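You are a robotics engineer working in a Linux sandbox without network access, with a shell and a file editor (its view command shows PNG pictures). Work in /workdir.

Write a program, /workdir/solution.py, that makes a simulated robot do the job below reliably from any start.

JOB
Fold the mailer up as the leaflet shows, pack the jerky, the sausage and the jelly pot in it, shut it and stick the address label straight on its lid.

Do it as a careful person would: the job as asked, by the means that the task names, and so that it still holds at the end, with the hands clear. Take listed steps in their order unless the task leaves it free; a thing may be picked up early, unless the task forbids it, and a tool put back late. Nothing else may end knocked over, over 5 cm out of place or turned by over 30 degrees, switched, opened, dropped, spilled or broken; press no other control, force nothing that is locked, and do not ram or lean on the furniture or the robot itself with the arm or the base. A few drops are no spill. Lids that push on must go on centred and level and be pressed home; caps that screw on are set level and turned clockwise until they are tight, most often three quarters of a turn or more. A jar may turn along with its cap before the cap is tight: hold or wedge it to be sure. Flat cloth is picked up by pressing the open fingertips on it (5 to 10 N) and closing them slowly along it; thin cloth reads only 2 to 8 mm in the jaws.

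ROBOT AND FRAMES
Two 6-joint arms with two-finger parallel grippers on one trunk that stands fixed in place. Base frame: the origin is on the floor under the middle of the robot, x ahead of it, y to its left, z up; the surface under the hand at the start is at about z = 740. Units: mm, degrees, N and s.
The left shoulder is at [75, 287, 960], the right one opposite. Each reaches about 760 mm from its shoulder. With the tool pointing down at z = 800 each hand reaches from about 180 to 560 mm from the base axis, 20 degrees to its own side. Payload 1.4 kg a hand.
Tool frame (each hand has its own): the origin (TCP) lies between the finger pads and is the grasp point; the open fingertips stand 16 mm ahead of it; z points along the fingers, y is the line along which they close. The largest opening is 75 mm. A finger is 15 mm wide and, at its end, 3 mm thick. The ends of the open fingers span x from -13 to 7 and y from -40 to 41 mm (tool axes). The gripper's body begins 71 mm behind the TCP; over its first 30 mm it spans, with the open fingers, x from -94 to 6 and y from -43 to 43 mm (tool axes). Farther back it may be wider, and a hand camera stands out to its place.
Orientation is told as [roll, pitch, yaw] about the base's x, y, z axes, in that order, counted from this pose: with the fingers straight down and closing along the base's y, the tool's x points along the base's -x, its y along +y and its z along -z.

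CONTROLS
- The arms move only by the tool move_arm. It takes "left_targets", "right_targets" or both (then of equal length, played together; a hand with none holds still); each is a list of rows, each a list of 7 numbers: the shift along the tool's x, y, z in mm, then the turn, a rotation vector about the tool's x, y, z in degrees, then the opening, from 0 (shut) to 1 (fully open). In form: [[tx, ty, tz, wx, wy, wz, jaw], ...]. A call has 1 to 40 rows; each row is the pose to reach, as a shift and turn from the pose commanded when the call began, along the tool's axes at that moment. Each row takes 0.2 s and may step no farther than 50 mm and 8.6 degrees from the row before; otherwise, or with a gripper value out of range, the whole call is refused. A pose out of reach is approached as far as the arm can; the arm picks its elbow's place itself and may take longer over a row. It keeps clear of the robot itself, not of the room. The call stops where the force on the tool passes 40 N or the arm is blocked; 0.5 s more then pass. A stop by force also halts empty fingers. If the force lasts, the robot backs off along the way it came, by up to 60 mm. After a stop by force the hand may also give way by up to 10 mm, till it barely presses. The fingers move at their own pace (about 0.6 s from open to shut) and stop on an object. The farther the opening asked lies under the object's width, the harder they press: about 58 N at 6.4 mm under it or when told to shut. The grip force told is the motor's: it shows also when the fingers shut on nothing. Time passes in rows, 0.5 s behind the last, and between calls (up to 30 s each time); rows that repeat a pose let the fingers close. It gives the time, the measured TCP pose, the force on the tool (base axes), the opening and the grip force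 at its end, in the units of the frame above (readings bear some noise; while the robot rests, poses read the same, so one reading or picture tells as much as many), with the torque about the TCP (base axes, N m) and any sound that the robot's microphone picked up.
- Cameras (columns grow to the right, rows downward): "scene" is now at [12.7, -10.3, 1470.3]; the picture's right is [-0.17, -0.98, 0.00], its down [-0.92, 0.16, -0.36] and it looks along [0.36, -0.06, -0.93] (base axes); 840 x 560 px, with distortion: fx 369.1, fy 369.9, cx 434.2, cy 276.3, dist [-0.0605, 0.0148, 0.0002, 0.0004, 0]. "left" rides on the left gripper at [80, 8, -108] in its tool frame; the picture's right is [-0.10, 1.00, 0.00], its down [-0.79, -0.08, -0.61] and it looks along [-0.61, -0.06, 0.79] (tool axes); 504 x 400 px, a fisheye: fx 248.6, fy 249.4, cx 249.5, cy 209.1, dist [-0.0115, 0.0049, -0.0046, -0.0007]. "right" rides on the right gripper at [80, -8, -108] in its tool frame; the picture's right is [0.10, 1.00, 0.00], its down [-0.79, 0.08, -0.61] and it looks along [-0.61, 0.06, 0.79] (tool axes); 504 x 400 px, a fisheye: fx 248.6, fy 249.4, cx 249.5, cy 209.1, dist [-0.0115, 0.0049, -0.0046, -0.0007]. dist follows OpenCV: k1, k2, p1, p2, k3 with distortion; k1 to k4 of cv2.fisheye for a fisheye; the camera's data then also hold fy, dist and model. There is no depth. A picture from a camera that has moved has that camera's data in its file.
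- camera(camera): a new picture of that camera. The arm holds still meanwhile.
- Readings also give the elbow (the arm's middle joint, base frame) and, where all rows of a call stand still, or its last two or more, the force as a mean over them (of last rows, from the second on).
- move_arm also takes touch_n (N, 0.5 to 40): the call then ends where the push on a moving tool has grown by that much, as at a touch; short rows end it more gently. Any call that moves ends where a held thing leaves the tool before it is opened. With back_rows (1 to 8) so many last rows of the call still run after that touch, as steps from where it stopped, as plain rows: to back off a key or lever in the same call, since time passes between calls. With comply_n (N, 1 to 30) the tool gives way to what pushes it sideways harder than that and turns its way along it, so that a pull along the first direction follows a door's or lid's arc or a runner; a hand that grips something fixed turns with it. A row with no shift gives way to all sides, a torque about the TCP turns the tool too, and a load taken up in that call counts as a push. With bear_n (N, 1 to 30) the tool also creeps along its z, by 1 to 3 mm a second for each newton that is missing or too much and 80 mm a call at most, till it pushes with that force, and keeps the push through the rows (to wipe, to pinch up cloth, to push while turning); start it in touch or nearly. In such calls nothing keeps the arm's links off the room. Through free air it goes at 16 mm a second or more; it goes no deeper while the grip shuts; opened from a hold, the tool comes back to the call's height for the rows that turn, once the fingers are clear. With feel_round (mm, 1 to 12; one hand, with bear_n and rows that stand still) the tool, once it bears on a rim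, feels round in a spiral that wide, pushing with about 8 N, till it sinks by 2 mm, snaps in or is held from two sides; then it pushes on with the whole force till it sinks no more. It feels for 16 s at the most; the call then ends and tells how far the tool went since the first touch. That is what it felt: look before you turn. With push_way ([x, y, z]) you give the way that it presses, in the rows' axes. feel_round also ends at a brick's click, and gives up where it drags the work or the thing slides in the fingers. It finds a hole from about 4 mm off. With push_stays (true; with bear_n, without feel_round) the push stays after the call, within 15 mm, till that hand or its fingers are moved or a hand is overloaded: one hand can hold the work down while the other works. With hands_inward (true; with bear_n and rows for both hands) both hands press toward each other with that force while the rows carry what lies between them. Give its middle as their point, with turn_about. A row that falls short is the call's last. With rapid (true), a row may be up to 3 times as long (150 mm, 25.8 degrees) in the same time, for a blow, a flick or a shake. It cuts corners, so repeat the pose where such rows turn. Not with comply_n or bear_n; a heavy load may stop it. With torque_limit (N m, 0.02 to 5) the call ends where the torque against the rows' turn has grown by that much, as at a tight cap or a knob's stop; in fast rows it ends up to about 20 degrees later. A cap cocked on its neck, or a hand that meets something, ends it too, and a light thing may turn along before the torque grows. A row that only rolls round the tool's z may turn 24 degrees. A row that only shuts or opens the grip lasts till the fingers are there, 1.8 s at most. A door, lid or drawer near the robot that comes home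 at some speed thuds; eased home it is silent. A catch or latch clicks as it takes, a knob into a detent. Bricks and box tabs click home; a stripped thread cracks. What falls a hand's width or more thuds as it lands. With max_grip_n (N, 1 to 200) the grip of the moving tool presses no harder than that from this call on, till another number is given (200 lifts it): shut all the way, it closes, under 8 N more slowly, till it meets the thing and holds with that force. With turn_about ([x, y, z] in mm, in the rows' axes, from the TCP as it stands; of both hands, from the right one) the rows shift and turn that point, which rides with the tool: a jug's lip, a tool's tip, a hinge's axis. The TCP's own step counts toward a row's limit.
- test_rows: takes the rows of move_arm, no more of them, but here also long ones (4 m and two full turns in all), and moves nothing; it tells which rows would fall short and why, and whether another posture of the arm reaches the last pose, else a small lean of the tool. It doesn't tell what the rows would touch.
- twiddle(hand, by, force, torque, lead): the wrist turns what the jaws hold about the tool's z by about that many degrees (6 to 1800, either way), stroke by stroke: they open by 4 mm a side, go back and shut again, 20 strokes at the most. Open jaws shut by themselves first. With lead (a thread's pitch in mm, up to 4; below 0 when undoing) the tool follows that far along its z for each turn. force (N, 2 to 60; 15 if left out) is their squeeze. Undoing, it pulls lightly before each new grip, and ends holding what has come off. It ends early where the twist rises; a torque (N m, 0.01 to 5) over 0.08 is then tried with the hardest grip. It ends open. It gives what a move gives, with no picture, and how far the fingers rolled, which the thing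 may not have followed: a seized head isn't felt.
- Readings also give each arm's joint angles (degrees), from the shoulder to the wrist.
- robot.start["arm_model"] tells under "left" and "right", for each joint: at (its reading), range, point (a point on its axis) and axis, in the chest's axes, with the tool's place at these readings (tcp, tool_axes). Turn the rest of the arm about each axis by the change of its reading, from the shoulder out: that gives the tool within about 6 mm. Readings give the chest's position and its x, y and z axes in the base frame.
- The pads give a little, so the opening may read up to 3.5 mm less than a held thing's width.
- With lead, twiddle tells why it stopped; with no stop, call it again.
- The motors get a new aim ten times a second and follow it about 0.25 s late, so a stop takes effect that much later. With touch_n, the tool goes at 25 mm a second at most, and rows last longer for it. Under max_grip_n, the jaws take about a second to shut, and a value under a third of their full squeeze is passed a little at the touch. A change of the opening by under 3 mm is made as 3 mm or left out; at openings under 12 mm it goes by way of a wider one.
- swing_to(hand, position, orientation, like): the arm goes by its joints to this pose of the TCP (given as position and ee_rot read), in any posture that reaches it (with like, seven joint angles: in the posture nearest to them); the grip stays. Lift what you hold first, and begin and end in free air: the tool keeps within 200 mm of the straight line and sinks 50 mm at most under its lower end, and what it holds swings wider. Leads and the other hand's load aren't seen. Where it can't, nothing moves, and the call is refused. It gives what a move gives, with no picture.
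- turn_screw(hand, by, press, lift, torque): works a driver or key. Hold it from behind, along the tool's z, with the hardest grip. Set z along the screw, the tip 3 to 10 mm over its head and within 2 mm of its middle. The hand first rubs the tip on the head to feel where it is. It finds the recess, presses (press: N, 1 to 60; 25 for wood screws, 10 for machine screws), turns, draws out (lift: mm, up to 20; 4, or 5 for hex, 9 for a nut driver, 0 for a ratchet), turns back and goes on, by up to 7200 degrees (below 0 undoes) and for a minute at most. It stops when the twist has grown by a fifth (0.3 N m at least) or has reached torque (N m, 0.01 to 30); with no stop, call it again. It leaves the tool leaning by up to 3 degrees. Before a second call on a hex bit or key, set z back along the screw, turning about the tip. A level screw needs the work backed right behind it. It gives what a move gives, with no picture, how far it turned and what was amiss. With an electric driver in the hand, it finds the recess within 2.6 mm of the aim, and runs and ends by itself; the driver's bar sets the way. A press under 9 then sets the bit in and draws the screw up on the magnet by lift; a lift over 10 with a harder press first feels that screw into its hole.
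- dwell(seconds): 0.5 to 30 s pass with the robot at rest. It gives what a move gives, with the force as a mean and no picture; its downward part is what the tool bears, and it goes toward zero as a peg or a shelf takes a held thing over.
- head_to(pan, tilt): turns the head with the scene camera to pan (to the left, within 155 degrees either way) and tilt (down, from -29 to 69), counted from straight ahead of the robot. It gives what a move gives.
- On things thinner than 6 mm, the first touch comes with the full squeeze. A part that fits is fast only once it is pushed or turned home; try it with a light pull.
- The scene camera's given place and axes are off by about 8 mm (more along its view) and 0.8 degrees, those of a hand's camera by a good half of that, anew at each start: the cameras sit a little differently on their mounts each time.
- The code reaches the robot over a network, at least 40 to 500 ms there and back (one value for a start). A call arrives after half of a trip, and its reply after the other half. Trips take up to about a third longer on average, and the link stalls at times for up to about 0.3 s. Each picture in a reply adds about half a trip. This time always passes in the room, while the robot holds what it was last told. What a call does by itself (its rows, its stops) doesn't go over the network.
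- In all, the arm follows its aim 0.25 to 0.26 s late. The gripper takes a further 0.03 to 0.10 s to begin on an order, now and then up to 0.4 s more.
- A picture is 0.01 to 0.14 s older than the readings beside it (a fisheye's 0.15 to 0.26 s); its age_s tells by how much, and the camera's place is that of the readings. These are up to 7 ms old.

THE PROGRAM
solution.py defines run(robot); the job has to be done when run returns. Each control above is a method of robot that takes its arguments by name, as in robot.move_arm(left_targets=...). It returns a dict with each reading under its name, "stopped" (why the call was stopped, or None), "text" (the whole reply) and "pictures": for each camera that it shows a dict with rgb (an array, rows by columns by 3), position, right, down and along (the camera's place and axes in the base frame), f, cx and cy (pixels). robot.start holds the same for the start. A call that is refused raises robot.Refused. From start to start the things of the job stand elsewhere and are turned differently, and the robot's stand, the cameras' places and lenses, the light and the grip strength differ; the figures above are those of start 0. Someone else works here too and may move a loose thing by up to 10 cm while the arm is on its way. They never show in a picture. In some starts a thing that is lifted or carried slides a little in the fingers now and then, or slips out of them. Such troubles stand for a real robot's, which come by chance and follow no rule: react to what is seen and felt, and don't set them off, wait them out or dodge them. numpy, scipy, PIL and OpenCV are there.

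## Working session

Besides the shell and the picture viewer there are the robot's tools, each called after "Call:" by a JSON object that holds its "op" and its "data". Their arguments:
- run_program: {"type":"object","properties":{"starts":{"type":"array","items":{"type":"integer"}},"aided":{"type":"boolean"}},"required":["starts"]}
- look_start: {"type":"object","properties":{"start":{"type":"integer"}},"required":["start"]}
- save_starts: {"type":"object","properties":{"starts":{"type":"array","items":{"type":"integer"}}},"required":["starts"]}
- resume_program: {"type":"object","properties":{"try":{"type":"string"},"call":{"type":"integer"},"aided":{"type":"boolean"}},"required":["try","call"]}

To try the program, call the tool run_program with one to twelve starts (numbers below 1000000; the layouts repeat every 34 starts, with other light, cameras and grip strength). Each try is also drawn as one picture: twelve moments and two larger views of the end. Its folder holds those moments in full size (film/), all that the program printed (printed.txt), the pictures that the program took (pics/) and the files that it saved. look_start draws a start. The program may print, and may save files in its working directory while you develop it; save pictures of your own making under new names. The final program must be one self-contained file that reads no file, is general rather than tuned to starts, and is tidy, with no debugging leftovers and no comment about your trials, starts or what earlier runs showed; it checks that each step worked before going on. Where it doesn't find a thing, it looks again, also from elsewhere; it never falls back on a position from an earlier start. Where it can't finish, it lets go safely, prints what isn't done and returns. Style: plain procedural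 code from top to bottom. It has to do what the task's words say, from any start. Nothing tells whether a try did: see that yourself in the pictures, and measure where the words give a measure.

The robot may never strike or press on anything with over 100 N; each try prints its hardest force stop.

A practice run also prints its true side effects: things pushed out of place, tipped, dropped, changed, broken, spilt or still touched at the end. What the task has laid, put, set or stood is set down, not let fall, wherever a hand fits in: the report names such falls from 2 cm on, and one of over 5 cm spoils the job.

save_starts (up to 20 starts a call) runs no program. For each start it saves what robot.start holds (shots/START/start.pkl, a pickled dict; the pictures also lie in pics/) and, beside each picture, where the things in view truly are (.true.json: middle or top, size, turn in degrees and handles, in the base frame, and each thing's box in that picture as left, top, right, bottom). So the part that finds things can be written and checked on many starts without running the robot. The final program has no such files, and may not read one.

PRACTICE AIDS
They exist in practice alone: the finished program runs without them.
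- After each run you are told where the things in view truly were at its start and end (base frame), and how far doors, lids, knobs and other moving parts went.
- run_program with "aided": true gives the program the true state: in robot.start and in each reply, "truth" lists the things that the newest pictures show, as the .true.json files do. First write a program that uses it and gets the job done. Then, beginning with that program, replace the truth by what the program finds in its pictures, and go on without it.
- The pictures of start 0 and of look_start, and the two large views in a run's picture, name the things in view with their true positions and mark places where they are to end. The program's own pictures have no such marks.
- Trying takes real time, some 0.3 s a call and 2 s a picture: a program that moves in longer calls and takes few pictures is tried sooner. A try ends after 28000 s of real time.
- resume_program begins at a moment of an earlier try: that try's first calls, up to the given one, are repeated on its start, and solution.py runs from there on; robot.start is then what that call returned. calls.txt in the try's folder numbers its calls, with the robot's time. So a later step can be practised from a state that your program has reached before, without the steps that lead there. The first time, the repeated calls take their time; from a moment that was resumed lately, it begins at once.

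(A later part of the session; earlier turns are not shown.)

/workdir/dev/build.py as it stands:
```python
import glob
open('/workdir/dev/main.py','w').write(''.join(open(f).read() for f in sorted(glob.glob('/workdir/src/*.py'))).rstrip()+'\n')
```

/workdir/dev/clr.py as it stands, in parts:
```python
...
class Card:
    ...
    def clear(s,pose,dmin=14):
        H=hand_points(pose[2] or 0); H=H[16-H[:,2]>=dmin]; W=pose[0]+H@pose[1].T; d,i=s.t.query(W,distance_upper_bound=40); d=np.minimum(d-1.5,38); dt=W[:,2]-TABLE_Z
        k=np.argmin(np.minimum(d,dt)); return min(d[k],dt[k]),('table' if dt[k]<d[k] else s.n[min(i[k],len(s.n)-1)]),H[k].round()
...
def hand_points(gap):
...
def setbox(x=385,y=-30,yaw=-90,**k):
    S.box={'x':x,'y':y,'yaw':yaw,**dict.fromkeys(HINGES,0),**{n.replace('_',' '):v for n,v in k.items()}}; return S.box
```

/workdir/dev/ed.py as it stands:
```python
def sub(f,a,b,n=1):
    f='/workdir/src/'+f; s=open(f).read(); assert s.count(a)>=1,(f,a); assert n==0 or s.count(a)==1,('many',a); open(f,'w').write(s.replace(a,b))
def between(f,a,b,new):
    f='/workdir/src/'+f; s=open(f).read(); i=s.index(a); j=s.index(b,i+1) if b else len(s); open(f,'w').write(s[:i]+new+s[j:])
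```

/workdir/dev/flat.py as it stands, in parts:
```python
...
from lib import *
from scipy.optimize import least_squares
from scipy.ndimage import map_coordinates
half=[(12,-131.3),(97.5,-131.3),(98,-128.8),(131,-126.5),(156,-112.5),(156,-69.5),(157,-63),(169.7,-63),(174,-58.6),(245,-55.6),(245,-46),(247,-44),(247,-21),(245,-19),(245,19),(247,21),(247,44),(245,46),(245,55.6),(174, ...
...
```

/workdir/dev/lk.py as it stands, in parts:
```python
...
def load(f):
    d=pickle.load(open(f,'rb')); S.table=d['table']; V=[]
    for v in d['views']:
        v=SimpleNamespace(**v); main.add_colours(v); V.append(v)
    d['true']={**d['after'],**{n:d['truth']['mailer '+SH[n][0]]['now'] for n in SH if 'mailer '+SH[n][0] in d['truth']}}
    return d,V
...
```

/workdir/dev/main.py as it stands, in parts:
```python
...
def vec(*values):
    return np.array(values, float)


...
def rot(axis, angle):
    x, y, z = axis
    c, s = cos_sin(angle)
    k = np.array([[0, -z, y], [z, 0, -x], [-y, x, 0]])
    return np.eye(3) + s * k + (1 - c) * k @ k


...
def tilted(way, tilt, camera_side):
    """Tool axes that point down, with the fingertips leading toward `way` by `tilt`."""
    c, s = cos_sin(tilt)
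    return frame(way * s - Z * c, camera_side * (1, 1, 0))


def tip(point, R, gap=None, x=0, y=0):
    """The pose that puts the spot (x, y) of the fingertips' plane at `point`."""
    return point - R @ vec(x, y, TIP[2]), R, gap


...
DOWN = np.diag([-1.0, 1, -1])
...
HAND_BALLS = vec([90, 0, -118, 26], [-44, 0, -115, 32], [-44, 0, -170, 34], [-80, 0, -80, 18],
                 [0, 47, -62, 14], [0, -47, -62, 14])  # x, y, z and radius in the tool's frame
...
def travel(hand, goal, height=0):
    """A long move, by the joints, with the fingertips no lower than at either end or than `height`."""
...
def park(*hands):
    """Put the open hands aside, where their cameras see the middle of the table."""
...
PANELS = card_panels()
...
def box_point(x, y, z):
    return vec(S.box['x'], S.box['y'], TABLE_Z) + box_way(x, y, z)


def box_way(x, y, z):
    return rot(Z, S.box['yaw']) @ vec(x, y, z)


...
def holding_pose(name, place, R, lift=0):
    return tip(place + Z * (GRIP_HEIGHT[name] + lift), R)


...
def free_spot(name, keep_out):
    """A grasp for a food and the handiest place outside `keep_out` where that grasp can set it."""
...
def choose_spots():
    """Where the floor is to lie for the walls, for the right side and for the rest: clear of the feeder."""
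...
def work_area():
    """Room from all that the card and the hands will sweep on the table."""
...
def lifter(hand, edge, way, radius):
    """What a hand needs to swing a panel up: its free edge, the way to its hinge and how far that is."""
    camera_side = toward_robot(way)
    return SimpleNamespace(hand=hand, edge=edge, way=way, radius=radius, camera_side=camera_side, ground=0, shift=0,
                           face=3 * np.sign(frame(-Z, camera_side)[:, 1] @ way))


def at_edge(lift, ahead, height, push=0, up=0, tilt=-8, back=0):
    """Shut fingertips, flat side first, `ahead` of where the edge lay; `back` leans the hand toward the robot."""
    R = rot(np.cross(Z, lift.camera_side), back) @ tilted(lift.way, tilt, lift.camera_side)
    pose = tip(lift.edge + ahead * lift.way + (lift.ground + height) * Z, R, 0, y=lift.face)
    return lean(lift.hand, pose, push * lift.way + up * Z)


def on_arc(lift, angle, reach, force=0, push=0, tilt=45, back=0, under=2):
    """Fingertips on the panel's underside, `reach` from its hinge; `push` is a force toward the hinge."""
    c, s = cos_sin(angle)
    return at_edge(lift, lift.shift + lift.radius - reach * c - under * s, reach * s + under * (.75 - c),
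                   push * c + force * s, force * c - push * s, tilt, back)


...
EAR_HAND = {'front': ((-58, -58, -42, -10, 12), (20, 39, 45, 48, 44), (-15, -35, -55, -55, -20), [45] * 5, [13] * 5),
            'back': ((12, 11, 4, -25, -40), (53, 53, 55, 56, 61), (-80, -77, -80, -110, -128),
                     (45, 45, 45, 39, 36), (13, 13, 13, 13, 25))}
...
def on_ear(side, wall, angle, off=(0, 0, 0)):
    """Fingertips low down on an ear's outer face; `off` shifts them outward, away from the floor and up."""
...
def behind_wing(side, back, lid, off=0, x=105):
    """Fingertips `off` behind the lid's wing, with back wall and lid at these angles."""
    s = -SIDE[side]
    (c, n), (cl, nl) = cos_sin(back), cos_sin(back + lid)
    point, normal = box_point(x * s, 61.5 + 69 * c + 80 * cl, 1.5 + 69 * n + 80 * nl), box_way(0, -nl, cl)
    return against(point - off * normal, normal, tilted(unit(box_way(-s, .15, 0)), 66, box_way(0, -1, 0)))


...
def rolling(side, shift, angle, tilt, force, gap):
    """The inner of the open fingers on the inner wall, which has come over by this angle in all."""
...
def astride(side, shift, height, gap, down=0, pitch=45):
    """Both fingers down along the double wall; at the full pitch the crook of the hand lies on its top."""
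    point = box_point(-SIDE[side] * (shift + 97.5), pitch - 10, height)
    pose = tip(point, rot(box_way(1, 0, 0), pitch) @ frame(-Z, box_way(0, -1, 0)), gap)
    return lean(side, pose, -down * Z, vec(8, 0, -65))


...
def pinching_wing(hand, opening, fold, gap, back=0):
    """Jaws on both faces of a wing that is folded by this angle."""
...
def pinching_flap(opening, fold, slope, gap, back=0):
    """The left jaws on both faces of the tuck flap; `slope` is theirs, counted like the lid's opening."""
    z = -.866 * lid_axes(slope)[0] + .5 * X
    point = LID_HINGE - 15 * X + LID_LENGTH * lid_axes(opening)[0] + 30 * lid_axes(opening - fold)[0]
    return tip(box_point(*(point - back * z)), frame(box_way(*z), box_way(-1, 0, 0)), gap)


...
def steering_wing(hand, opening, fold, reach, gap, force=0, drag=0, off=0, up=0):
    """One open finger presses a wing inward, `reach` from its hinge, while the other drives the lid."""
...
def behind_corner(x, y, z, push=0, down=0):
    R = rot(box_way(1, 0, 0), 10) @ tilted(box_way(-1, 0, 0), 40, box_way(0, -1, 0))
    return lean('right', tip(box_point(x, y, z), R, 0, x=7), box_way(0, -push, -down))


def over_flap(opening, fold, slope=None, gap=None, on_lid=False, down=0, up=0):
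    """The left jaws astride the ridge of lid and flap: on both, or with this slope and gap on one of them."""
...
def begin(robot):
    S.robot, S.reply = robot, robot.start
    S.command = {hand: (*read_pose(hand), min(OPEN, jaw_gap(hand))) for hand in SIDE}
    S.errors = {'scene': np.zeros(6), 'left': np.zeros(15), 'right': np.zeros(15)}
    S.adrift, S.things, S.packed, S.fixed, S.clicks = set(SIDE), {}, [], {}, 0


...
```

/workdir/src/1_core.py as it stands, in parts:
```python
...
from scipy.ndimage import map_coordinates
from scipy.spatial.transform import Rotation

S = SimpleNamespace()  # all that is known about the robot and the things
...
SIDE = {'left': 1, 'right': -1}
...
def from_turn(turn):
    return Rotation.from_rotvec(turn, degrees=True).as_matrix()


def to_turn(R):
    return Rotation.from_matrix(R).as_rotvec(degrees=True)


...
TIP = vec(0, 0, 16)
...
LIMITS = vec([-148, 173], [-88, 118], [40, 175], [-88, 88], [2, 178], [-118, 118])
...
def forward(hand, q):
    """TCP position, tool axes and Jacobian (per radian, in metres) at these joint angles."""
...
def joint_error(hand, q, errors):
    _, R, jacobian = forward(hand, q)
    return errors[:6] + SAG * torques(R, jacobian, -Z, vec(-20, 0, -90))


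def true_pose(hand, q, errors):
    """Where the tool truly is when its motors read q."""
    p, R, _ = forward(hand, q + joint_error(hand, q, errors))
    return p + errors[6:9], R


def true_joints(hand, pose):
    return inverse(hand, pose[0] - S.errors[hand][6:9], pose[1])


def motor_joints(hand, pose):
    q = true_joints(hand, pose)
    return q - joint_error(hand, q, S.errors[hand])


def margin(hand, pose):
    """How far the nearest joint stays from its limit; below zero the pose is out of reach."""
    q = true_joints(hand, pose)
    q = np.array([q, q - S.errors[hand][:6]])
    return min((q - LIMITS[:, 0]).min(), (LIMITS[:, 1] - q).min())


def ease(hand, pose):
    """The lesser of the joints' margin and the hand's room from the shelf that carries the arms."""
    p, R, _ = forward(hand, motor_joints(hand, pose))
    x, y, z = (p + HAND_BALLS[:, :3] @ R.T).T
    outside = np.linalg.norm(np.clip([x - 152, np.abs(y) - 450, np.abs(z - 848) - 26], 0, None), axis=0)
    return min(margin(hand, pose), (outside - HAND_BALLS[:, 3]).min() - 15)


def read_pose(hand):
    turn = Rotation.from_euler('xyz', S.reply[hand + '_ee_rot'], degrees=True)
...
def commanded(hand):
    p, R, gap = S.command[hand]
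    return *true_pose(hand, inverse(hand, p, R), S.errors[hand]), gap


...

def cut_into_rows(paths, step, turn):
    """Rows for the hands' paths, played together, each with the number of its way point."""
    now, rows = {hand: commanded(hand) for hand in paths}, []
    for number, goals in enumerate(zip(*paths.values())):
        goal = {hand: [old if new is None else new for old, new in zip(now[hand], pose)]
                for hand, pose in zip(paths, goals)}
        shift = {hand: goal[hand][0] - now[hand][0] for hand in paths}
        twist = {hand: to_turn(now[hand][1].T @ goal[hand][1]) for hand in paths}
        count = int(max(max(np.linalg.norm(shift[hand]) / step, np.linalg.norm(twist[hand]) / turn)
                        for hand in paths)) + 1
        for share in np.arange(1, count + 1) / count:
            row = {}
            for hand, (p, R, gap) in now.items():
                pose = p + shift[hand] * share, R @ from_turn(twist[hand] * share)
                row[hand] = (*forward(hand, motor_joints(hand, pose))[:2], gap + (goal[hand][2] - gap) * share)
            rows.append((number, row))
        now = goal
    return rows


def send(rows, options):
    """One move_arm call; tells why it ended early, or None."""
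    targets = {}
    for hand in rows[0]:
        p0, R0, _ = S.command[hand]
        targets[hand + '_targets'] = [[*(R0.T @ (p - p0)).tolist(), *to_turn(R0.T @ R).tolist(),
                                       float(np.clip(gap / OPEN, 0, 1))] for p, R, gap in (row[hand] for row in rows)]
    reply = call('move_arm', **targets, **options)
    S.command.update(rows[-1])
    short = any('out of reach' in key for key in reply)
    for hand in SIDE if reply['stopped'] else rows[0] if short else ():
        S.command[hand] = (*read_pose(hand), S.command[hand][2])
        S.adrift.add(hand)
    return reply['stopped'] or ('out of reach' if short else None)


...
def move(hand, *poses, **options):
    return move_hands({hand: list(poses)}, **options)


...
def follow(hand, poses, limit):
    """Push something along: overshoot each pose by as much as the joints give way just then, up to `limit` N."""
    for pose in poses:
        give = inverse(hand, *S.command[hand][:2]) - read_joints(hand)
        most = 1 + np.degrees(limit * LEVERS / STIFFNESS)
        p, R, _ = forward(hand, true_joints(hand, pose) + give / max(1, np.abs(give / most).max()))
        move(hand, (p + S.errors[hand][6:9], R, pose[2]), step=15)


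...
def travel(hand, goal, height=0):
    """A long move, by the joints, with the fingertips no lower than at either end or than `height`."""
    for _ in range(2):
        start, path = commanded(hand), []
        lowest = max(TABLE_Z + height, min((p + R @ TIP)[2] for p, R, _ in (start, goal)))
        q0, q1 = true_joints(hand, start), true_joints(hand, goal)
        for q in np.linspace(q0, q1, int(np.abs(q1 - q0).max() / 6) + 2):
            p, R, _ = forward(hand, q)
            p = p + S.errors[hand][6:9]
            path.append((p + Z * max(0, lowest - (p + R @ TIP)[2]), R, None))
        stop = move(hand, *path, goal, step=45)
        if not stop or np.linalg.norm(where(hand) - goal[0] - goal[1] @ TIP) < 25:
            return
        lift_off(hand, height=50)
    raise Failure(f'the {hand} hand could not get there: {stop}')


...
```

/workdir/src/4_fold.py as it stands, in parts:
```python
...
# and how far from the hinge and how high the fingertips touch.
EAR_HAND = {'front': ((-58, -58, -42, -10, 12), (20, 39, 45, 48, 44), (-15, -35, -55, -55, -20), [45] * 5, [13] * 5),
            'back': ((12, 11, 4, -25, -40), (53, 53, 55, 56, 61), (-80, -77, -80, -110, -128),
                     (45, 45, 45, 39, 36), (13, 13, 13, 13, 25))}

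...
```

```bash
cd /workdir/dev; python - <<'E'
from ed import *
f='1_core.py'
sub(f,"from scipy.spatial.transform","from scipy.optimize import least_squares\nfrom scipy.spatial.transform")
between(f,"def motor_joints(hand, pose):","def margin(",'''def motor_joints(hand, pose):
    q = true_joints(hand, pose)
    return q - joint_error(hand, q, S.errors[hand])


def reachable(hand, pose):
    """The pose itself, or else the one within the joints' limits that turns the tool least about its fingertips."""
    p, R, gap = pose
    q, low, high = motor_joints(hand, pose), LIMITS[:, 0] + 1, LIMITS[:, 1] - 1
    if np.all((low <= q) & (q <= high)):
        return pose

    def miss(q):
        at, axes = true_pose(hand, q, S.errors[hand])
        return np.r_[at + axes @ TIP - p - R @ TIP, .4 * to_turn(R.T @ axes)]

    q = least_squares(miss, q.clip(low + 1, high - 1), bounds=(low, high), ftol=1e-3).x
    return *true_pose(hand, q, S.errors[hand]), gap


''')
sub(f,'''    q = true_joints(hand, pose)
    _, R, jacobian = forward(hand, q)
    p, R, _ = forward(hand, q + np.degrees(torques''','''    q = true_joints(hand, reachable(hand, pose))
    _, R, jacobian = forward(hand, q)
    p, R, _ = forward(hand, q + np.degrees(torques''')
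between(f,"def cut_into_rows(","def send(",'''def rows_between(hand, start, goal, count):
    """Motor poses at even steps of a straight move."""
    (p, R, gap), twist = start, to_turn(start[1].T @ goal[1])
    poses = [(p + (goal[0] - p) * share, R @ from_turn(twist * share), gap + (goal[2] - gap) * share)
             for share in np.linspace(0, 1, count + 1)]
    return [(*forward(hand, motor_joints(hand, reachable(hand, pose)))[:2], pose[2]) for pose in poses]


def steps_needed(start, goal, step, turn):
    return max(np.linalg.norm(goal[0] - start[0]) / step, np.linalg.norm(to_turn(start[1].T @ goal[1])) / turn)


def cut_into_rows(paths, step, turn):
    """Rows for the hands' paths, played together, each with the number of its way point."""
    now, rows = {hand: commanded(hand) for hand in paths}, []
    for number, goals in enumerate(zip(*paths.values())):
        goal = {hand: reachable(hand, [old if new is None else new for old, new in zip(now[hand], pose)])
                for hand, pose in zip(paths, goals)}
        fewest = int(max(steps_needed(now[hand], goal[hand], step, turn) for hand in paths)) + 1
        for count in (fewest, fewest + 1, 2 * fewest + 1, 6 * fewest):
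            legs = [rows_between(hand, now[hand], goal[hand], count) for hand in paths]
            if max(steps_needed(a, b, 49, 8.4) for leg in legs for a, b in zip(leg, leg[1:])) < 1:
                break
        rows += [(number, dict(zip(paths, row))) for row in list(zip(*legs))[1:]]
        now = goal
    return rows


''')
sub(f,"p, R, _ = forward(hand, true_joints(hand, pose) + give / max(1, np.abs(give / most).max()))",
      "p, R, _ = forward(hand, true_joints(hand, reachable(hand, pose)) + give / max(1, np.abs(give / most).max()))")
sub(f,'''    for _ in range(2):
        start, path = commanded(hand), []''','''    goal = reachable(hand, goal)
    for _ in range(2):
        start, path = commanded(hand), []''')
E
python build.py; cat > t44.py <<'E'
from clr import *
import time
def rep(name,hand,poses):
    worst=(0,0,None)
    for i,pose in enumerate(poses):
        pose=(*pose[:2],0); r=reachable(hand,pose); t=np.linalg.norm(to_turn(pose[1].T@r[1])); d=np.linalg.norm(r[0]+r[1]@TIP-pose[0]-pose[1]@TIP)
        if t>worst[0]: worst=(t,d,i,(to_turn(pose[1].T@r[1])).round(),motor_joints(hand,pose).round())
    e=min(ease(hand,reachable(hand,(*p[:2],0))) for p in poses)
    if worst[0]>2 or e<-1: print('  ',name,hand,f'turn {worst[0]:.0f} d {worst[1]:.1f}',*worst[2:],f'ease {e:.0f}')
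_lean=main.lean; main.lean=lambda hand,pose,*a:pose
for y in (-40,60):
  for x in (380,405):
    setbox(x,y,0); print('walls',x,y)
    lift = lifter('left', box_point(0, 313, 0), box_way(0,-1,0), 251)
    rep('lid hook','left',[at_edge(lift,-18,90),at_edge(lift,-18,0)]+[on_arc(lift,*a) for a in ((8,251,0,0,45),(20,251,2,1,45),(22, 240, 1.5, 1, 60),(24, 212, 1.5, 1, 70),(28, 172, 2, 1, 70),(40, 160, 2, 0, 68),(70, 140, 2, 0, 65),(66,56,3,1,65),(140,56,3,1,52),(20,130,0,0,65),(20,255,0,0,62),(20,290,0,0,55))])
    lift = lifter('right', box_point(25, -131, 0), box_way(0,1,0), 69)
    rep('front','right',[at_edge(lift,-18,90),at_edge(lift,-18,0)]+[on_arc(lift,a,56) for a in (20,60,100,150)]+[on_arc(lift,45,160)])
for side,ys in (('right',(-30,180)),('left',(-40,60))):
  for y in ys:
   for x in (378,405):
    setbox(x,y,-90,front=85,back=80 if side=='right' else 90,lid=-25 if side=='right' else -10); print(side,x,y); s=-SIDE[side]
    for w in ('front','back'): rep(w+' ear',side,[on_ear(side,w,a) for a in (-50,-35,0,45,90,150)]+[on_ear(side,w,-45,(55,8,4)),on_ear(side,w,-45,(55,8,104))])
    if side=='right': rep('wing',side,[behind_wing(side,78,-33,30,180),behind_wing(side,78,-33,30),behind_wing(side,92,12)])
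    lift = lifter(side, box_point(246 * s, -8, 0), box_way(-s, 0, 0), 145)
    rep('hook',side,[at_edge(lift,-18,90),at_edge(lift,-18,0),on_arc(lift,20,145),on_arc(lift,45,125,0,0,50,11),on_arc(lift,88,118,0,0,45,25)])
    rep('roll',side,[rolling(side,0,90,45,0,75),rolling(side,0,135,28,0,75),rolling(side,0,185,0,0,72),rolling(side,0,250,0,0,30),astride(side,0,12,30,pitch=35),astride(side,0,18,0),astride(side,0,115,35)])
for x,y,yaw in ((385,-40,-90),(425,-40,-96),(425,50,-96),(425,-40,-85),(445,-30,-93)):
    setbox(x,y,yaw,front=90,back=90,lid=-10); print('lid',x,y,yaw)
    for h in SIDE:
        rep('pinch',h,[pinching_wing(h,*a) for a in ((100,0,75,55),(100,0,75),(102,0,0),(102,60,0),(102,118,0),(102,64,40,55))])
        rep('pinch in',h,[pinching_wing(h,*a) for a in ((102,0,0),(102,60,0),(102,118,0))])
        rep('steer',h,[steering_wing(h,100,62,46,70,off=70),steering_wing(h,100,62,46,70),steering_wing(h,92,104,43,50),steering_wing(h,60,103,38,44),steering_wing(h,24,91,24,28),steering_wing(h,46,88,34,60,0,0,70,30)])
    rep('flap','left',[pinching_flap(*a) for a in ((100,0,50,75,50),(100,0,70,75,50),(100,0,70,75),(110,25,80,8),(110,50,50,0),(122,110,6,0),(116,65,50,40,60))])
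    rep('corner','right',[behind_corner(120,90,110),behind_corner(90,85,12),behind_corner(90,66,0)])
    rep('over','left',[over_flap(50,50,0,75,up=30),over_flap(42,118),over_flap(30,118),over_flap(0,0,12,72,True),over_flap(0,0,12,72,True,up=130)])
t=time.time(); [reachable('left',pinching_wing('left',100,0,75,55)) for _ in range(10)]; print((time.time()-t)/10)
E
python t44.py
```

```text
walls 380 -40
walls 405 -40
walls 380 60
   lid hook left turn 4 d 0.1 13 [-3. -3.  0.] [-34.  60.  64.  94.  47. -50.] ease 1
walls 405 60
   lid hook left turn 6 d 0.2 13 [-4. -5.  0.] [-32.  66.  53.  99.  46. -48.] ease 1
right 378 -30
right 405 -30
   back ear right turn 3 d 0.1 0 [ 1. -3. -0.] [  2.  93.  14.  86.  38. -16.] ease 1
right 378 180
right 405 180
   back ear right turn 5 d 0.2 0 [-1. -5.  0.] [23. 93. 14. 58. 38. 20.] ease 1
left 378 -40
left 405 -40
left 378 60
left 405 60
   back ear left turn 4 d 0.1 0 [-1. -4.  0.] [ -2.  92.  14.  91.  39. -21.] ease 1
lid 385 -40 -90
lid 425 -40 -96
   pinch left turn 4 d 0.1 2 [-4. -1.  1.] [ 15.  72.  14.  97.  44. -78.] ease 1
   pinch in left turn 4 d 0.1 0 [-4. -1.  1.] [ 15.  72.  14.  97.  44. -78.] ease 1
   flap left turn 6 d 0.2 3 [-5. -3.  1.] [ 32.  62.  14.  80.  68. -62.] ease 1
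lid 425 50 -96
   pinch left turn 6 d 0.2 0 [-6.  0.  1.] [ -0.  68.  14. 111.  46. -98.] ease 1
   pinch in left turn 4 d 0.1 0 [-4. -0.  0.] [  4.  72.  14. 107.  45. -92.] ease 1
lid 425 -40 -85
   pinch right turn 5 d 0.1 0 [ 5.  0. -0.] [  1.  67.  14. 109.  45. -96.] ease 1
   pinch in right turn 3 d 0.1 0 [ 3. -0. -0.] [  5.  67.  24. 100.  45. -89.] ease 1
lid 445 -30 -93
   pinch left turn 5 d 0.2 2 [-5. -1.  1.] [ 12.  72.  14.  95.  44. -77.] ease 1
   pinch in left turn 5 d 0.2 0 [-5. -1.  1.] [ 12.  72.  14.  95.  44. -77.] ease 1
   flap left turn 7 d 0.3 3 [-6. -3.  1.] [ 30.  63.  14.  79.  68. -61.] ease 1
   over left turn 3 d 0.1 0 [-2. -2.  0.] [ 44.  59.  21.  83.  72. -46.] ease 1
0.019849610328674317
```

```bash
cd /workdir/dev; cat > t45.py <<'E'
from clr import *
def pose_for(side,wall,angle,bearing,tilt,camera,reach=45,height=13):
    old=main.EAR_HAND[wall]; main.EAR_HAND[wall]=[[v]*5 for v in (bearing,tilt,camera,reach,height)]
    p=on_ear(side,wall,angle); main.EAR_HAND[wall]=old; return p
def holder(side):
    s=-SIDE[side]; R = rot(box_way(1, 0, 0), 23) @ tilted(box_way(s, 0, 0), 8, box_way(0, -1, 0)); p,R,_=tip(box_point(-45 * s, -14, 0),R); return p+hand_points(0)[::5]@R.T
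for a in (45,90,120,150):
    cases=[]
    for side,y,kw in (('left',-30,dict(front=90,back=90,lid=-8)),('left',50,dict(front=90,back=90,lid=-16)),('right',100,dict(front=84,back=80,lid=-28))):
        b=setbox(390,y,-90,**kw); b[f'{side} front ear']=a; b[f'{side} back ear']=-12
        cases.append((side,dict(b),Card(b,skip=('floor',)),cKDTree(holder(side))))
    out=[]
    for be,ti,ca in product(range(-60,21,10),range(35,66,5),range(-100,41,20)):
        sc=[]
        for side,b,c,h in cases:
            S.box=b; p=pose_for(side,'front',a,be,ti,ca); e=ease(side,p)
            if e<6: sc=None; break
            sc.append((c.clear(p,30)[0],c.clear(p,16)[0],h.query(p[0]+hand_points(0)[::5]@p[1].T)[0].min(),e))
        if sc: m=np.min(sc,0); out.append((min(m[0],m[1]*2.5,m[2]/3),be,ti,ca,m.round()))
    print(a); [print('  ',o) for o in sorted(out,key=lambda o:-o[0])[:8]]
E
python t45.py
```

```text
45
   (np.float64(18.944059635567978), -60, 55, -100, array([ 19.,  10., 129.,   9.]))
   (np.float64(18.79079691172562), -40, 50, 40, array([ 19.,  10., 117.,   7.]))
   (np.float64(18.45674487626763), -20, 55, 20, array([ 18.,   9., 140.,   6.]))
   (np.float64(17.982886562394924), -50, 55, -100, array([ 18.,  10., 142.,  14.]))
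   (np.float64(17.982886562394924), -30, 55, 20, array([ 18.,  10., 135.,  11.]))
   (np.float64(17.288039723421523), -40, 50, 20, array([ 17.,   9., 116.,   8.]))
   (np.float64(17.1614283873967), -30, 50, 20, array([ 17.,   9., 126.,  13.]))
   (np.float64(16.789282632661894), -30, 55, -80, array([ 17.,   7., 149.,  26.]))
90
   (np.float64(18.872686197282963), -20, 50, -80, array([ 19.,  10., 122.,  41.]))
   (np.float64(18.23794646777914), -20, 50, -60, array([ 18.,   9., 118.,  40.]))
   (np.float64(18.102828466357934), -20, 55, -60, array([ 18.,  11., 122.,  38.]))
   (np.float64(16.737374367836548), -30, 50, -100, array([ 17.,   8., 122.,  33.]))
   (np.float64(16.711531361497165), -30, 50, -80, array([ 17.,   8., 119.,  33.]))
   (np.float64(16.32172065212176), -30, 50, -60, array([ 16.,   8., 112.,  31.]))
   (np.float64(15.546087904568065), -40, 55, -100, array([ 16.,   8., 122.,  24.]))
   (np.float64(15.33091955081974), -40, 55, -80, array([ 15.,   8., 116.,  23.]))
120
   (np.float64(12.248495445969423), -20, 55, -80, array([ 12.,   6., 106.,  38.]))
   (np.float64(12.10053882899295), -20, 55, -100, array([ 12.,   6., 106.,  39.]))
   (np.float64(11.804506171323002), -20, 55, -60, array([ 12.,   6., 105.,  37.]))
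   (np.float64(11.489739149220766), -20, 50, -100, array([ 11.,   6., 104.,  40.]))
   (np.float64(10.808698715800135), -20, 50, -80, array([ 11.,   5., 104.,  40.]))
   (np.float64(10.442901503148478), -20, 50, -60, array([10.,  5., 98., 39.]))
   (np.float64(9.689618347715827), -20, 45, -100, array([10.,  5., 99., 42.]))
   (np.float64(9.399702404556121), -20, 45, -80, array([ 9.,  5., 95., 42.]))
150
   (np.float64(6.305618547889635), 10, 45, 0, array([ 6.,  4., 48., 43.]))
   (np.float64(5.971386216098077), -10, 55, -100, array([ 6.,  3., 92., 36.]))
   (np.float64(5.245460249732953), -10, 50, -100, array([ 5.,  2., 91., 41.]))
   (np.float64(5.093363745677029), 20, 35, 0, array([ 5.,  3., 24., 52.]))
   (np.float64(5.07408412274614), 20, 40, 0, array([ 5.,  5., 33., 48.]))
   (np.float64(4.997088392886718), -10, 55, -80, array([ 5.,  2., 93., 36.]))
   (np.float64(4.9507486227375255), -10, 60, -60, array([ 5.,  3., 93., 32.]))
   (np.float64(4.8472978602309755), 0, 45, -20, array([ 5.,  3., 53., 45.]))
```

```bash
cd /workdir/dev; python - <<'E'
from ed import *
sub('4_fold.py',"((-58, -58, -42, -10, 12), (20, 39, 45, 48, 44), (-15, -35, -55, -55, -20), [45] * 5, [13] * 5)","((-58, -58, -42, -22, -10), (20, 39, 45, 52, 55), (-15, -35, -55, -70, -80), [43] * 5, [13] * 5)")
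sub('4_fold.py',"(45, 45, 45, 39, 36), (13, 13, 13, 13, 25))}","(40, 39, 40, 39, 36), (13, 13, 13, 13, 25))}")
E
python build.py; cat > t46.py <<'E'
from clr import *
for wall in ('front','back'):
 for side,y,kw in (('left',-30,dict(front=90,back=90,lid=-6)),('right',100,dict(front=84,back=80,lid=-28))):
  for a in (-45,-20,0,25,45,70,90,105,120,135,152):
    b=setbox(390,y,-90,**kw); b[f'{side} back ear']=-12; b[f'{side} front ear']=88; b[f'{side} {wall} ear']=a
    p=on_ear(side,wall,a); ear=f'{side} {wall} ear'
    c1=Card(b,skip=('floor',ear)).clear(p); c2=Card(b,skip=[n for n in PANELS if n!=ear]).clear(p,22)
    print(wall,side,a,round(c1[0]),c1[1],c1[2],'| ear',round(c2[0]),c2[1],c2[2],round(ease(side,p)))
E
python t46.py
```

```text
front left -45 26 table [ 8. -6.  0.] | ear 0 left front ear [  4.   9. -16.] 38
front left -20 23 front [-43.   9. -30.] | ear 3 left front ear [ 8.  7. -8.] 30
front left 0 21 table [ 8. -6.  0.] | ear 6 left front ear [-24.   4.  -8.] 21
front left 25 18 left outer [ 8. -6.  0.] | ear 3 left front ear [-31.   5. -16.] 22
front left 45 16 left outer [8. 6. 0.] | ear 5 left front ear [-24.  -4.  -8.] 25
front left 70 15 left outer [8. 6. 0.] | ear 11 left front ear [-24.  -4.  -8.] 32
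front left 90 15 left outer [8. 6. 0.] | ear 15 left front ear [ 8. -7. -8.] 38
front left 105 15 left outer [8. 6. 0.] | ear 13 left front ear [ 8. -7. -8.] 41
front left 120 14 left wing [-94. -15. -60.] | ear 10 left front ear [ 8. -7. -8.] 43
front left 135 13 left wing [-94. -15. -60.] | ear 7 left front ear [ 8. -7. -8.] 44
front left 152 6 front [ 10. -19. -42.] | ear 3 left front ear [ 8. -7. -8.] 43
front right -45 22 table [8. 6. 0.] | ear 0 right front ear [-10. -14. -30.] 43
front right -20 18 front [-48. -10. -36.] | ear 0 right front ear [-10. -12. -24.] 39
front right 0 20 table [8. 6. 0.] | ear 3 right front ear [-35.  -6. -20.] 29
front right 25 19 right outer [8. 0. 0.] | ear 0 right front ear [-31.  -5. -16.] 32
front right 45 19 right outer [ 8. -6.  0.] | ear 2 right front ear [-28.   5. -12.] 34
front right 70 19 right outer [ 8. -6.  0.] | ear 10 right front ear [-24.   4.  -8.] 38
front right 90 19 right outer [ 8. -6.  0.] | ear 15 right front ear [ 8.  7. -8.] 44
front right 105 19 right outer [ 8. -6.  0.] | ear 13 right front ear [ 8.  7. -8.] 46
front right 120 19 right outer [ 8. -6.  0.] | ear 11 right front ear [ 8.  7. -8.] 48
front right 135 18 right inner [  6. -60. -71.] | ear 8 right front ear [ 8.  7. -8.] 50
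front right 152 11 front [ 10.  19. -42.] | ear 5 right front ear [ 8.  7. -8.] 50
back left -45 17 table [-94.  60. -71.] | ear 0 left back ear [ -1.  -8. -12.] 10
back left -20 19 table [-94.  60. -71.] | ear 0 left back ear [  4.  -9. -16.] 19
back left 0 17 left outer [8. 6. 0.] | ear 1 left back ear [ 8. -7. -8.] 27
back left 25 15 left inner [  6.  60. -71.] | ear 8 left back ear [ 8. -7. -8.] 34
back left 45 12 left inner [  6.  60. -71.] | ear 12 left back ear [ 8. -7. -8.] 33
back left 70 11 left inner [  6.  60. -71.] | ear 14 left back ear [ 8. -7. -8.] 38
back left 90 10 left inner [  6.  60. -71.] | ear 13 table [  6.  60. -71.] 45
back left 105 9 left front ear [  8.  -8. -12.] | ear 14 table [  6.  60. -71.] 42
back left 120 6 left wing [-74. -60. -71.] | ear 15 table [  6.  60. -71.] 37
back left 135 3 left wing [-74. -60. -71.] | ear 15 table [  6.  60. -71.] 32
back left 152 0 left wing [-74. -60. -71.] | ear 12 left back ear [-24.  -4.  -8.] 28
back right -45 3 right wing [ -4.  60. -71.] | ear 0 right back ear [-6.  0. -8.] 7
back right -20 10 right wing [-14.  60. -71.] | ear -1 right back ear [ 4.  0. -8.] 18
back right 0 11 right wing [-34.  60. -71.] | ear -1 right back ear [  8.   8. -12.] 26
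back right 25 13 right wing [-54.  60. -71.] | ear 5 right back ear [ 8.  7. -8.] 35
back right 45 9 right wing [-74.  60. -71.] | ear 10 right back ear [ 8.  7. -8.] 35
back right 70 17 right inner [  6. -60. -71.] | ear 13 right back ear [ 8.  7. -8.] 43
back right 90 17 right inner [  6. -60. -71.] | ear 15 right back ear [ 8.  7. -8.] 49
back right 105 15 right front ear [ 8. -7. -8.] | ear 18 right back ear [ 8.  7. -8.] 44
back right 120 12 right front ear [  9. -10. -20.] | ear 20 right back ear [ 8.  7. -8.] 39
back right 135 10 right front ear [  9. -14. -30.] | ear 19 right back ear [-24.   4.  -8.] 35
back right 152 9 right front ear [ 10. -19. -42.] | ear 14 right back ear [-24.   4.  -8.] 32
```

```bash
cd /workdir/dev; cat >> clr.py <<'E'
def ck(run,k):
    import pickle,glob,os,re
    n=int(re.search(rf'\b{k}@(\d+)',open(f'/workdir/runs/{run}/printed.txt').read()).group(1))
    t=float(open(f'/workdir/runs/{run}/calls.txt').read().split('\n')[n-1].split()[1]) if n else 0
    c=[]
    for f in glob.glob('/workdir/dev/ck2/*.pkl'):
        if abs(float(os.path.basename(f).split('_')[0])-t)<3:
            a,b=pickle.load(open(f,'rb'))
            if b['n']==n and b['k']==k: c.append((abs(float(os.path.basename(f).split('_')[0])-t),-os.path.getmtime(f),a))
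    vars(S).update(min(c,key=lambda x:x[:2])[2]); return len(c)
E
head -3 ../runs/107_start30/calls.txt; python - <<'E'
from clr import *
print(ck('107_start30',1),S.box['x'],S.box['y'],S.errors['left'],S.table)
mk=lambda x,y,t:SimpleNamespace(place=vec(x,y,740),turn=t)
S.things={'label':mk(234,-358,-12),'sausage':mk(476,475,171),'jerky':mk(265,423,-130),'jelly pot':mk(227,245,0)}; S.packed=[]
choose_spots(); R,place,spin=free_spot('jelly pot',work_area()); print(R,place,spin)
for lift in (0,45,60):
    pose=holding_pose('jelly pot',S.things['jelly pot'].place,R,lift); q=motor_joints('left',pose); p,Rm,_=forward('left',q); print(q,ease('left',pose)); print((p+HAND_BALLS[:,:3]@Rm.T).round())
E
```

```text
1 1.3 s head_to
2 6.4 s move_arm
3 7.5 s swing_to
10 364.4305681643844 22.600369066999722 [ 0.2 -0.9  0.8  4.4  1.1  3.  16.7  2.4 -2.5 -0.8  2.4 -3.3 -0.2 -0.4 -0.2] namespace(front=np.float64(195.0), back=750, left=np.float64(635.0), right=np.float64(-620.0))
[[ 0.5  0.9 -0.1]
 [ 0.9 -0.5 -0.2]
 [-0.2  0.  -1. ]] [229. 541. 740.] -90
[ 24.9  -0.3 158.8  17.8  78.9 -98. ] 6.722669448635401
[[285. 329. 873.]
 [212. 219. 894.]
 [213. 230. 948.]
 [192. 182. 866.]
 [274. 219. 838.]
 [196. 269. 830.]]
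[ 24.9 -12.1 153.6  34.8  78.9 -98. ] 14.49395657099386
[[285. 329. 919.]
 [212. 219. 940.]
 [213. 230. 994.]
 [192. 182. 912.]
 [274. 219. 884.]
 [195. 269. 876.]]
[ 24.9 -15.  151.4  39.9  78.9 -98. ] 17.544619792723715
[[ 285.  329.  934.]
 [ 212.  219.  955.]
 [ 213.  230. 1009.]
 [ 191.  182.  927.]
 [ 274.  219.  899.]
 [ 195.  269.  891.]]
```

```bash
cd /workdir; cat > solution.py <<'E'
import sys,re,pickle; sys.path.insert(0,'/workdir/dev')
from main import *
def run(robot):
    begin(robot); rng=np.random.default_rng(0); out=[]; hand='left'
    park('right'); travel('left',tip(vec(400,300,900),DOWN,75))
    p0,R0,_=S.command[hand]
    while len(out)<260:
        yaw=rng.uniform(-125,125); way=rot(Z,rng.uniform(0,360))@X; R=rot(np.cross(Z,way),rng.uniform(0,50))@rot(Z,yaw)@DOWN
        y,z=rng.uniform(-20,480),rng.choice([765,765,790,820,850,880]); xs=np.arange(400,120,-8.)
        P=[vec(x,y,z) for x in xs]
        m=[margin(hand,(p,R)) for p in P]
        n=next((i for i,v in enumerate(m) if v<2),len(P))
        if n<8 or ease(hand,(P[0],R))<10 or ease(hand,(P[n-1],R))>0: continue
        gap=rng.choice([0.,1.])
        rows=[[*(R0.T@(p-p0)).tolist(),*to_turn(R0.T@R).tolist(),gap] for p in P[:n]]
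        t=robot.test_rows(left_targets=rows)['text']
        out.append((P[:n],R,gap,t))
    pickle.dump(out,open('/workdir/dev/probe.pkl','wb'))
E
```

```text
(no output)
```

Call:
{"op": "resume_program", "data": {"try": "107_start30", "call": 1, "aided": true}}

```text
start 30: the program ran to its end; ended at 123 s after 263 calls; force stops 0; side effects: none; picture: runs/108_start30/film.png
truly, at the start (base frame, mm): mailer middle [371.0, 23.0, 741.0], turned -133.0 degrees; jerky middle [276.0, 424.0, 750.0], turned -130.0 degrees; mailer inside top [374.0, 20.0, 743.0], turned -133.0 degrees; sausage middle [525.0, 344.0, 758.0], turned -144.0 degrees; jelly pot middle [234.0, 243.0, 759.0], turned -102.0 degrees; address label middle [241.0, -356.0, 815.0], turned -102.0 degrees; label feeder middle [281.0, -365.0, 777.0], turned -102.0 degrees; mailer left front ear middle [388.0, 179.0, 741.0], turned to -0.0 degrees (shut 90.0, open 0.0); mailer front wall middle [302.0, 88.0, 741.0], turned to 0.0 degrees (shut 90.0, open 0.0); mailer left outer wall middle [464.0, 122.0, 741.0], turned to 0.0 degrees (shut 90.0, open 0.0); mailer left wall top middle [490.0, 149.0, 741.0], turned to 0.0 degrees (shut 90.0, open 0.0); mailer left inner wall middle [515.0, 176.0, 741.0], turned to 0.0 degrees (shut 90.0, open 0.0); mailer right lid wing middle [432.0, -192.0, 741.0], turned to 0.0 degrees (shut 90.0, open 0.0); mailer right back ear middle [355.0, -133.0, 741.0], turned to 0.0 degrees (shut 90.0, open 0.0); mailer right front ear middle [217.0, -4.0, 741.0], turned to -0.0 degrees (shut 90.0, open 0.0); mailer right inner wall middle [228.0, -131.0, 741.0], turned to 0.0 degrees (shut 90.0, open 0.0)
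truly, at the end (base frame, mm): mailer middle [371.0, 23.0, 741.0], turned -133.0 degrees; jerky middle [276.0, 424.0, 750.0], turned -130.0 degrees; mailer inside top [374.0, 20.0, 743.0], turned -133.0 degrees; sausage middle [525.0, 344.0, 758.0], turned -144.0 degrees; jelly pot middle [234.0, 243.0, 759.0], turned -102.0 degrees; address label middle [241.0, -356.0, 815.0], turned -102.0 degrees; label feeder middle [281.0, -365.0, 777.0], turned -102.0 degrees; mailer left front ear middle [388.0, 179.0, 741.0], turned to -0.0 degrees (shut 90.0, open 0.0); mailer left inner wall middle [515.0, 176.0, 741.0], turned to 0.0 degrees (shut 90.0, open 0.0); mailer left wall top middle [490.0, 149.0, 741.0], turned to 0.0 degrees (shut 90.0, open 0.0); mailer left outer wall middle [464.0, 122.0, 741.0], turned to 0.0 degrees (shut 90.0, open 0.0); mailer front wall middle [302.0, 88.0, 741.0], turned to 0.0 degrees (shut 90.0, open 0.0); mailer right lid wing middle [432.0, -192.0, 741.0], turned to 0.0 degrees (shut 90.0, open 0.0); mailer right back ear middle [355.0, -133.0, 741.0], turned to 0.0 degrees (shut 90.0, open 0.0); mailer left back ear middle [526.0, 49.0, 741.0], turned to 0.0 degrees (shut 90.0, open 0.0); leaflet middle [744.0, 272.0, 873.0], turned -86.0 degrees
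truly, parts that move: mailer left front ear turns from 90 (shut) to 0 (open) degrees: -0 at the start, -0 to -0 on the way, -0 at the end; mailer front wall turns from 90 (shut) to 0 (open) degrees: 0 at the start, 0 to 0 on the way, 0 at the end; mailer left outer wall turns from 90 (shut) to 0 (open) degrees: 0 at the start, 0 to 0 on the way, 0 at the end; mailer left wall top turns from 90 (shut) to 0 (open) degrees: 0 at the start, 0 to 0 on the way, 0 at the end; mailer left inner wall turns from 90 (shut) to 0 (open) degrees: 0 at the start, 0 to 0 on the way, 0 at the end; mailer right lid wing turns from 90 (shut) to 0 (open) degrees: 0 at the start, 0 to 0 on the way, 0 at the end; mailer right back ear turns from 90 (shut) to 0 (open) degrees: 0 at the start, 0 to 0 on the way, 0 at the end; mailer right front ear turns from 90 (shut) to 0 (open) degrees: -0 at the start, -0 to -0 on the way, -0 at the end
```

```bash
cd /workdir/dev; cat > t47.py <<'E'
from clr import *
import pickle,re
D=pickle.load(open('probe.pkl','rb')); B=[]
for P,R,gap,t in D:
    m=re.search(r"\(row (\d+): ([^;]*); short by ([\d.]+) mm",t)
    if m and 'body' in m.group(2) and int(m.group(1))>1:
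        i=int(m.group(1))-1; B.append((P[i]+X*min(8,float(m.group(3))),R,gap))
print(len(D),len(B)); print(set(re.sub(r'[\d.]+,? ?','',t)[:90] for *_,t in D))
def room(p,R):
    x,y,z=(p+HAND_BALLS[:,:3]@R.T).T
    o=np.linalg.norm(np.clip([x-152,np.abs(y)-450,np.abs(z-848)-26],0,None),axis=0)-HAND_BALLS[:,3]; return o.min(),o.argmin()
r=np.array([room(p,R) for p,R,g in B]); print(np.percentile(r[:,0],[0,5,25,50,75,95,100]))
for k in range(6): print(k,np.sort(r[r[:,1]==k,0]).round())
pickle.dump(B,open('probeB.pkl','wb'))
E
python t47.py
```

```text
260 250
{"left hand would fall short: row (row : the arm would meet the robot's body; short by mm an", 'every row is in reach'}
[-26.  -19.6   0.4   9.6  16.9  39.2  54.7]
0 [-26. -25. -25. -23. -23. -23. -22. -22. -22. -21. -21. -20. -20. -20. -18. -18. -18. -18. -16. -16. -16. -15. -15. -13. -13. -12. -12. -10.  -9.  -9.  -7.  -6.  -6.  -5.  -4.  -4.  -4.  -4.  -3.
  -3.  -3.  -3.  -3.  -2.  -2.  -2.  -2.  -2.  -1.  -1.  -1.  -1.  -1.  -1.  -0.  -0.   0.   0.   0.   0.   1.   1.   1.   1.   2.   2.   2.   3.   3.   3.   3.   4.   4.   4.   4.   4.   4.   4.
   5.   5.   5.   6.   6.   7.   7.   7.   8.   8.   8.   8.   9.   9.   9.   9.   9.   9.  11.  11.  11.  12.  12.  12.  13.  13.  15.  17.  18.  19.  20.  24.  30.  35.  40.  40.]
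1 [ 5. 11. 36.]
2 [-12.  -5.  13.  27.  28.]
3 [33. 51. 54. 55.]
4 [ 2.  3.  4.  5.  6.  6.  8.  8.  9.  9.  9.  9. 10. 10. 11. 11. 11. 11. 13. 13. 13. 13. 14. 14. 14. 14. 15. 16. 16. 16. 16. 16. 17. 17. 20. 20. 21. 26. 27. 31. 31. 36. 37. 37. 42.]
5 [-4. -1.  0.  4.  7.  7.  7.  8.  9.  9.  9.  9.  9.  9. 10. 10. 11. 11. 12. 12. 13. 13. 13. 14. 14. 14. 14. 14. 14. 15. 15. 15. 15. 15. 16. 16. 16. 16. 16. 16. 16. 16. 16. 17. 17. 17. 18. 18. 20.
 20. 21. 21. 22. 23. 23. 24. 25. 25. 28. 28. 31. 31. 33. 33. 33. 33. 34. 35. 36. 36. 37. 38. 41. 46. 48. 49. 49. 49. 55.]
```

```bash
cd /workdir/dev; cat > t48.py <<'E'
from clr import *
import pickle
B=pickle.load(open('probeB.pkl','rb')); P=np.array([b[0] for b in B]); Rs=np.array([b[1] for b in B]); G=np.array([b[2] for b in B])
def balls(v):
    c=v[4:8]; m=v[8:].reshape(-1,4); return np.vstack([c,m,m*(1,-1,1,1)])
def res(v,soft=0):
    b=balls(v); W=P[:,None]+np.einsum('nij,kj->nki',Rs,b[:,:3]); q=np.stack([W[...,0]-v[0],np.abs(W[...,1])-v[1],np.abs(W[...,2]-v[2])-v[3]],-1)
    d=np.linalg.norm(q.clip(0),axis=-1)+q.max(-1).clip(None,0)-b[:,3]
    return d.min(1) if not soft else -soft*np.log(np.exp(-d/soft).sum(1))
rng=np.random.default_rng(1); out=[]
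for n in (2,3,4):
  best=None
  for it in range(14):
    v=np.r_[160,420,rng.uniform(840,885),15,90,0,-118,26,np.array([[-44,0,-150,40],[-70,40,-85,30],[0,45,-70,30],[0,30,-20,20]])[:n].ravel()]; v0=v.copy(); v=v+rng.normal(0,10,len(v))
    for soft in (5,1.5,.3):
        v=least_squares(lambda v:np.r_[res(v,soft),(v-v0)*.02],v,loss='soft_l1',f_scale=2,max_nfev=60).x
    r=res(v); c=np.sqrt((r**2).mean())
    if not best or c<best[0]: best=(c,v,r)
  c,v,r=best; print(n,c,np.percentile(r,[0,5,50,95,100]),v[:4],v[4:].reshape(-1,4).round(),'gap effect',r[G==1].mean()-r[G==0].mean())
E
python t48.py
```

```text
2 7.030382183192965 [-16.4  -9.    0.1  13.2  44.6] [148.1 422.3 828.2  24.6] [[  86.    9. -123.   31.]
 [   4.  -38.    9.   21.]
 [ -24.   35.  -55.   55.]] gap effect 0.5775993625298285
3 3.3920305358675753 [-4.4 -2.9 -0.1  6.3 20.5] [340.8 525.4 880.3 -22.8] [[  89.  -25.  -75.   28.]
 [   9.  -28. -119.   25.]
 [ -70.   52.  -83.   26.]
 [  -7.   57.  -67.   28.]] gap effect 0.0556647784956944
4 2.405736404797369 [-6.1 -2.4 -0.   4.7 12.1] [282.3 513.9 855.3 -18.9] [[   0.   -3. -115.   24.]
 [   5.   14.  -93.   21.]
 [  -9.   20.  -67.   21.]
 [ -14.   29.  -38.   21.]
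 [   9.   36.  -11.   26.]] gap effect -0.14156881290359832/workdir/dev/t48.py:9: RuntimeWarning: overflow encountered in exp
  return d.min(1) if not soft else -soft*np.log(np.exp(-d/soft).sum(1))
/workdir/dev/t48.py:9: RuntimeWarning: divide by zero encountered in log
  return d.min(1) if not soft else -soft*np.log(np.exp(-d/soft).sum(1))
```

```bash
cd /workdir/dev; cat > t48.py <<'E'
from clr import *
import pickle
B=pickle.load(open('probeB.pkl','rb')); P=np.array([b[0] for b in B]); Rs=np.array([b[1] for b in B]); G=np.array([b[2] for b in B])
def res(v,soft=0):
    b=v[4:].reshape(-1,4); W=P[:,None]+np.einsum('nij,kj->nki',Rs,b[:,:3]); q=np.stack([W[...,0]-v[0],np.abs(W[...,1])-v[1],np.abs(W[...,2]-v[2])-abs(v[3])],-1)
    d=np.linalg.norm(q.clip(0),axis=-1)+q.max(-1).clip(None,0)-b[:,3]; m=d.min(1)
    return m if not soft else m-soft*np.log(np.exp(-(d-m[:,None])/soft).sum(1))
rng=np.random.default_rng(1); out=[]
for n in (2,3,4,5,6):
  best=None
  for it in range(12):
    v=np.r_[155,420,rng.uniform(840,885),15,np.array([[0,0,-40,60],[-44,0,-110,60],[60,0,-118,40],[-44,0,-170,50],[0,0,0,40],[-60,0,-80,40]])[:n].ravel()]; v0=v.copy(); v=v+rng.normal(0,12,len(v))
    w=np.r_[.3,.02,.02,.1,[.02]*(4*n)]
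    for soft in (5,1.5,.3):
        v=least_squares(lambda v:np.r_[res(v,soft),(v-v0)*w],v,loss='linear',max_nfev=50).x
    r=res(v); c=np.sqrt((r**2).mean())
    if not best or c<best[0]: best=(c,v,r)
  c,v,r=best; print(n,c,np.percentile(r,[0,5,50,95,100]),v[:4],v[4:].reshape(-1,4).round())
E
python t48.py
```

```text
2 8.01759437253299 [-26.8 -15.1   0.6   9.4  33.8] [147.4 413.2 827.5  29.8] [[  90.   10. -123.   28.]
 [ -41.   -1.  -55.   87.]]
3 6.8373862827515826 [-18.7 -12.8   0.8   9.7  33.1] [206.3 449.6 836.3 -53.1] [[ -43.   -2.  -53.   26.]
 [  68.    6. -116.  -12.]
 [  92.  -43.  -29.  -43.]]
4 6.102349446664026 [-15.4  -9.6  -0.5  10.3  21.9] [223.5 473.8 830.6 -45.1] [[ -18.    5.   -2.   -6.]
 [ -51.   -3.  -61.    9.]
 [  51.    2. -102.  -10.]
 [ 105.  -21.  -27.  -37.]]
5 3.493057277625602 [-11.   -6.1  -0.1   5.6  12.5] [255.6 519.1 866.3   7.4] [[ -21.   -2.  -61.    6.]
 [ -32.    3. -114.   -3.]
 [   7.  -10. -119.    2.]
 [ -47.  -10.  -98.   -4.]
 [  -0.   -1.   -2.    8.]]
6 2.5461741717031057 [-9.2 -4.3  0.   4.2  8.6] [259.  511.7 840.2  -0. ] [[-91. -21. -39.   2.]
 [-50.  -4. -60.   6.]
 [ 15.  -4. -66.   9.]
 [  1.  -0. -94.   7.]
 [ -2.  -1.  32.  17.]
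 [ -1.  -3. -22.   2.]]
```

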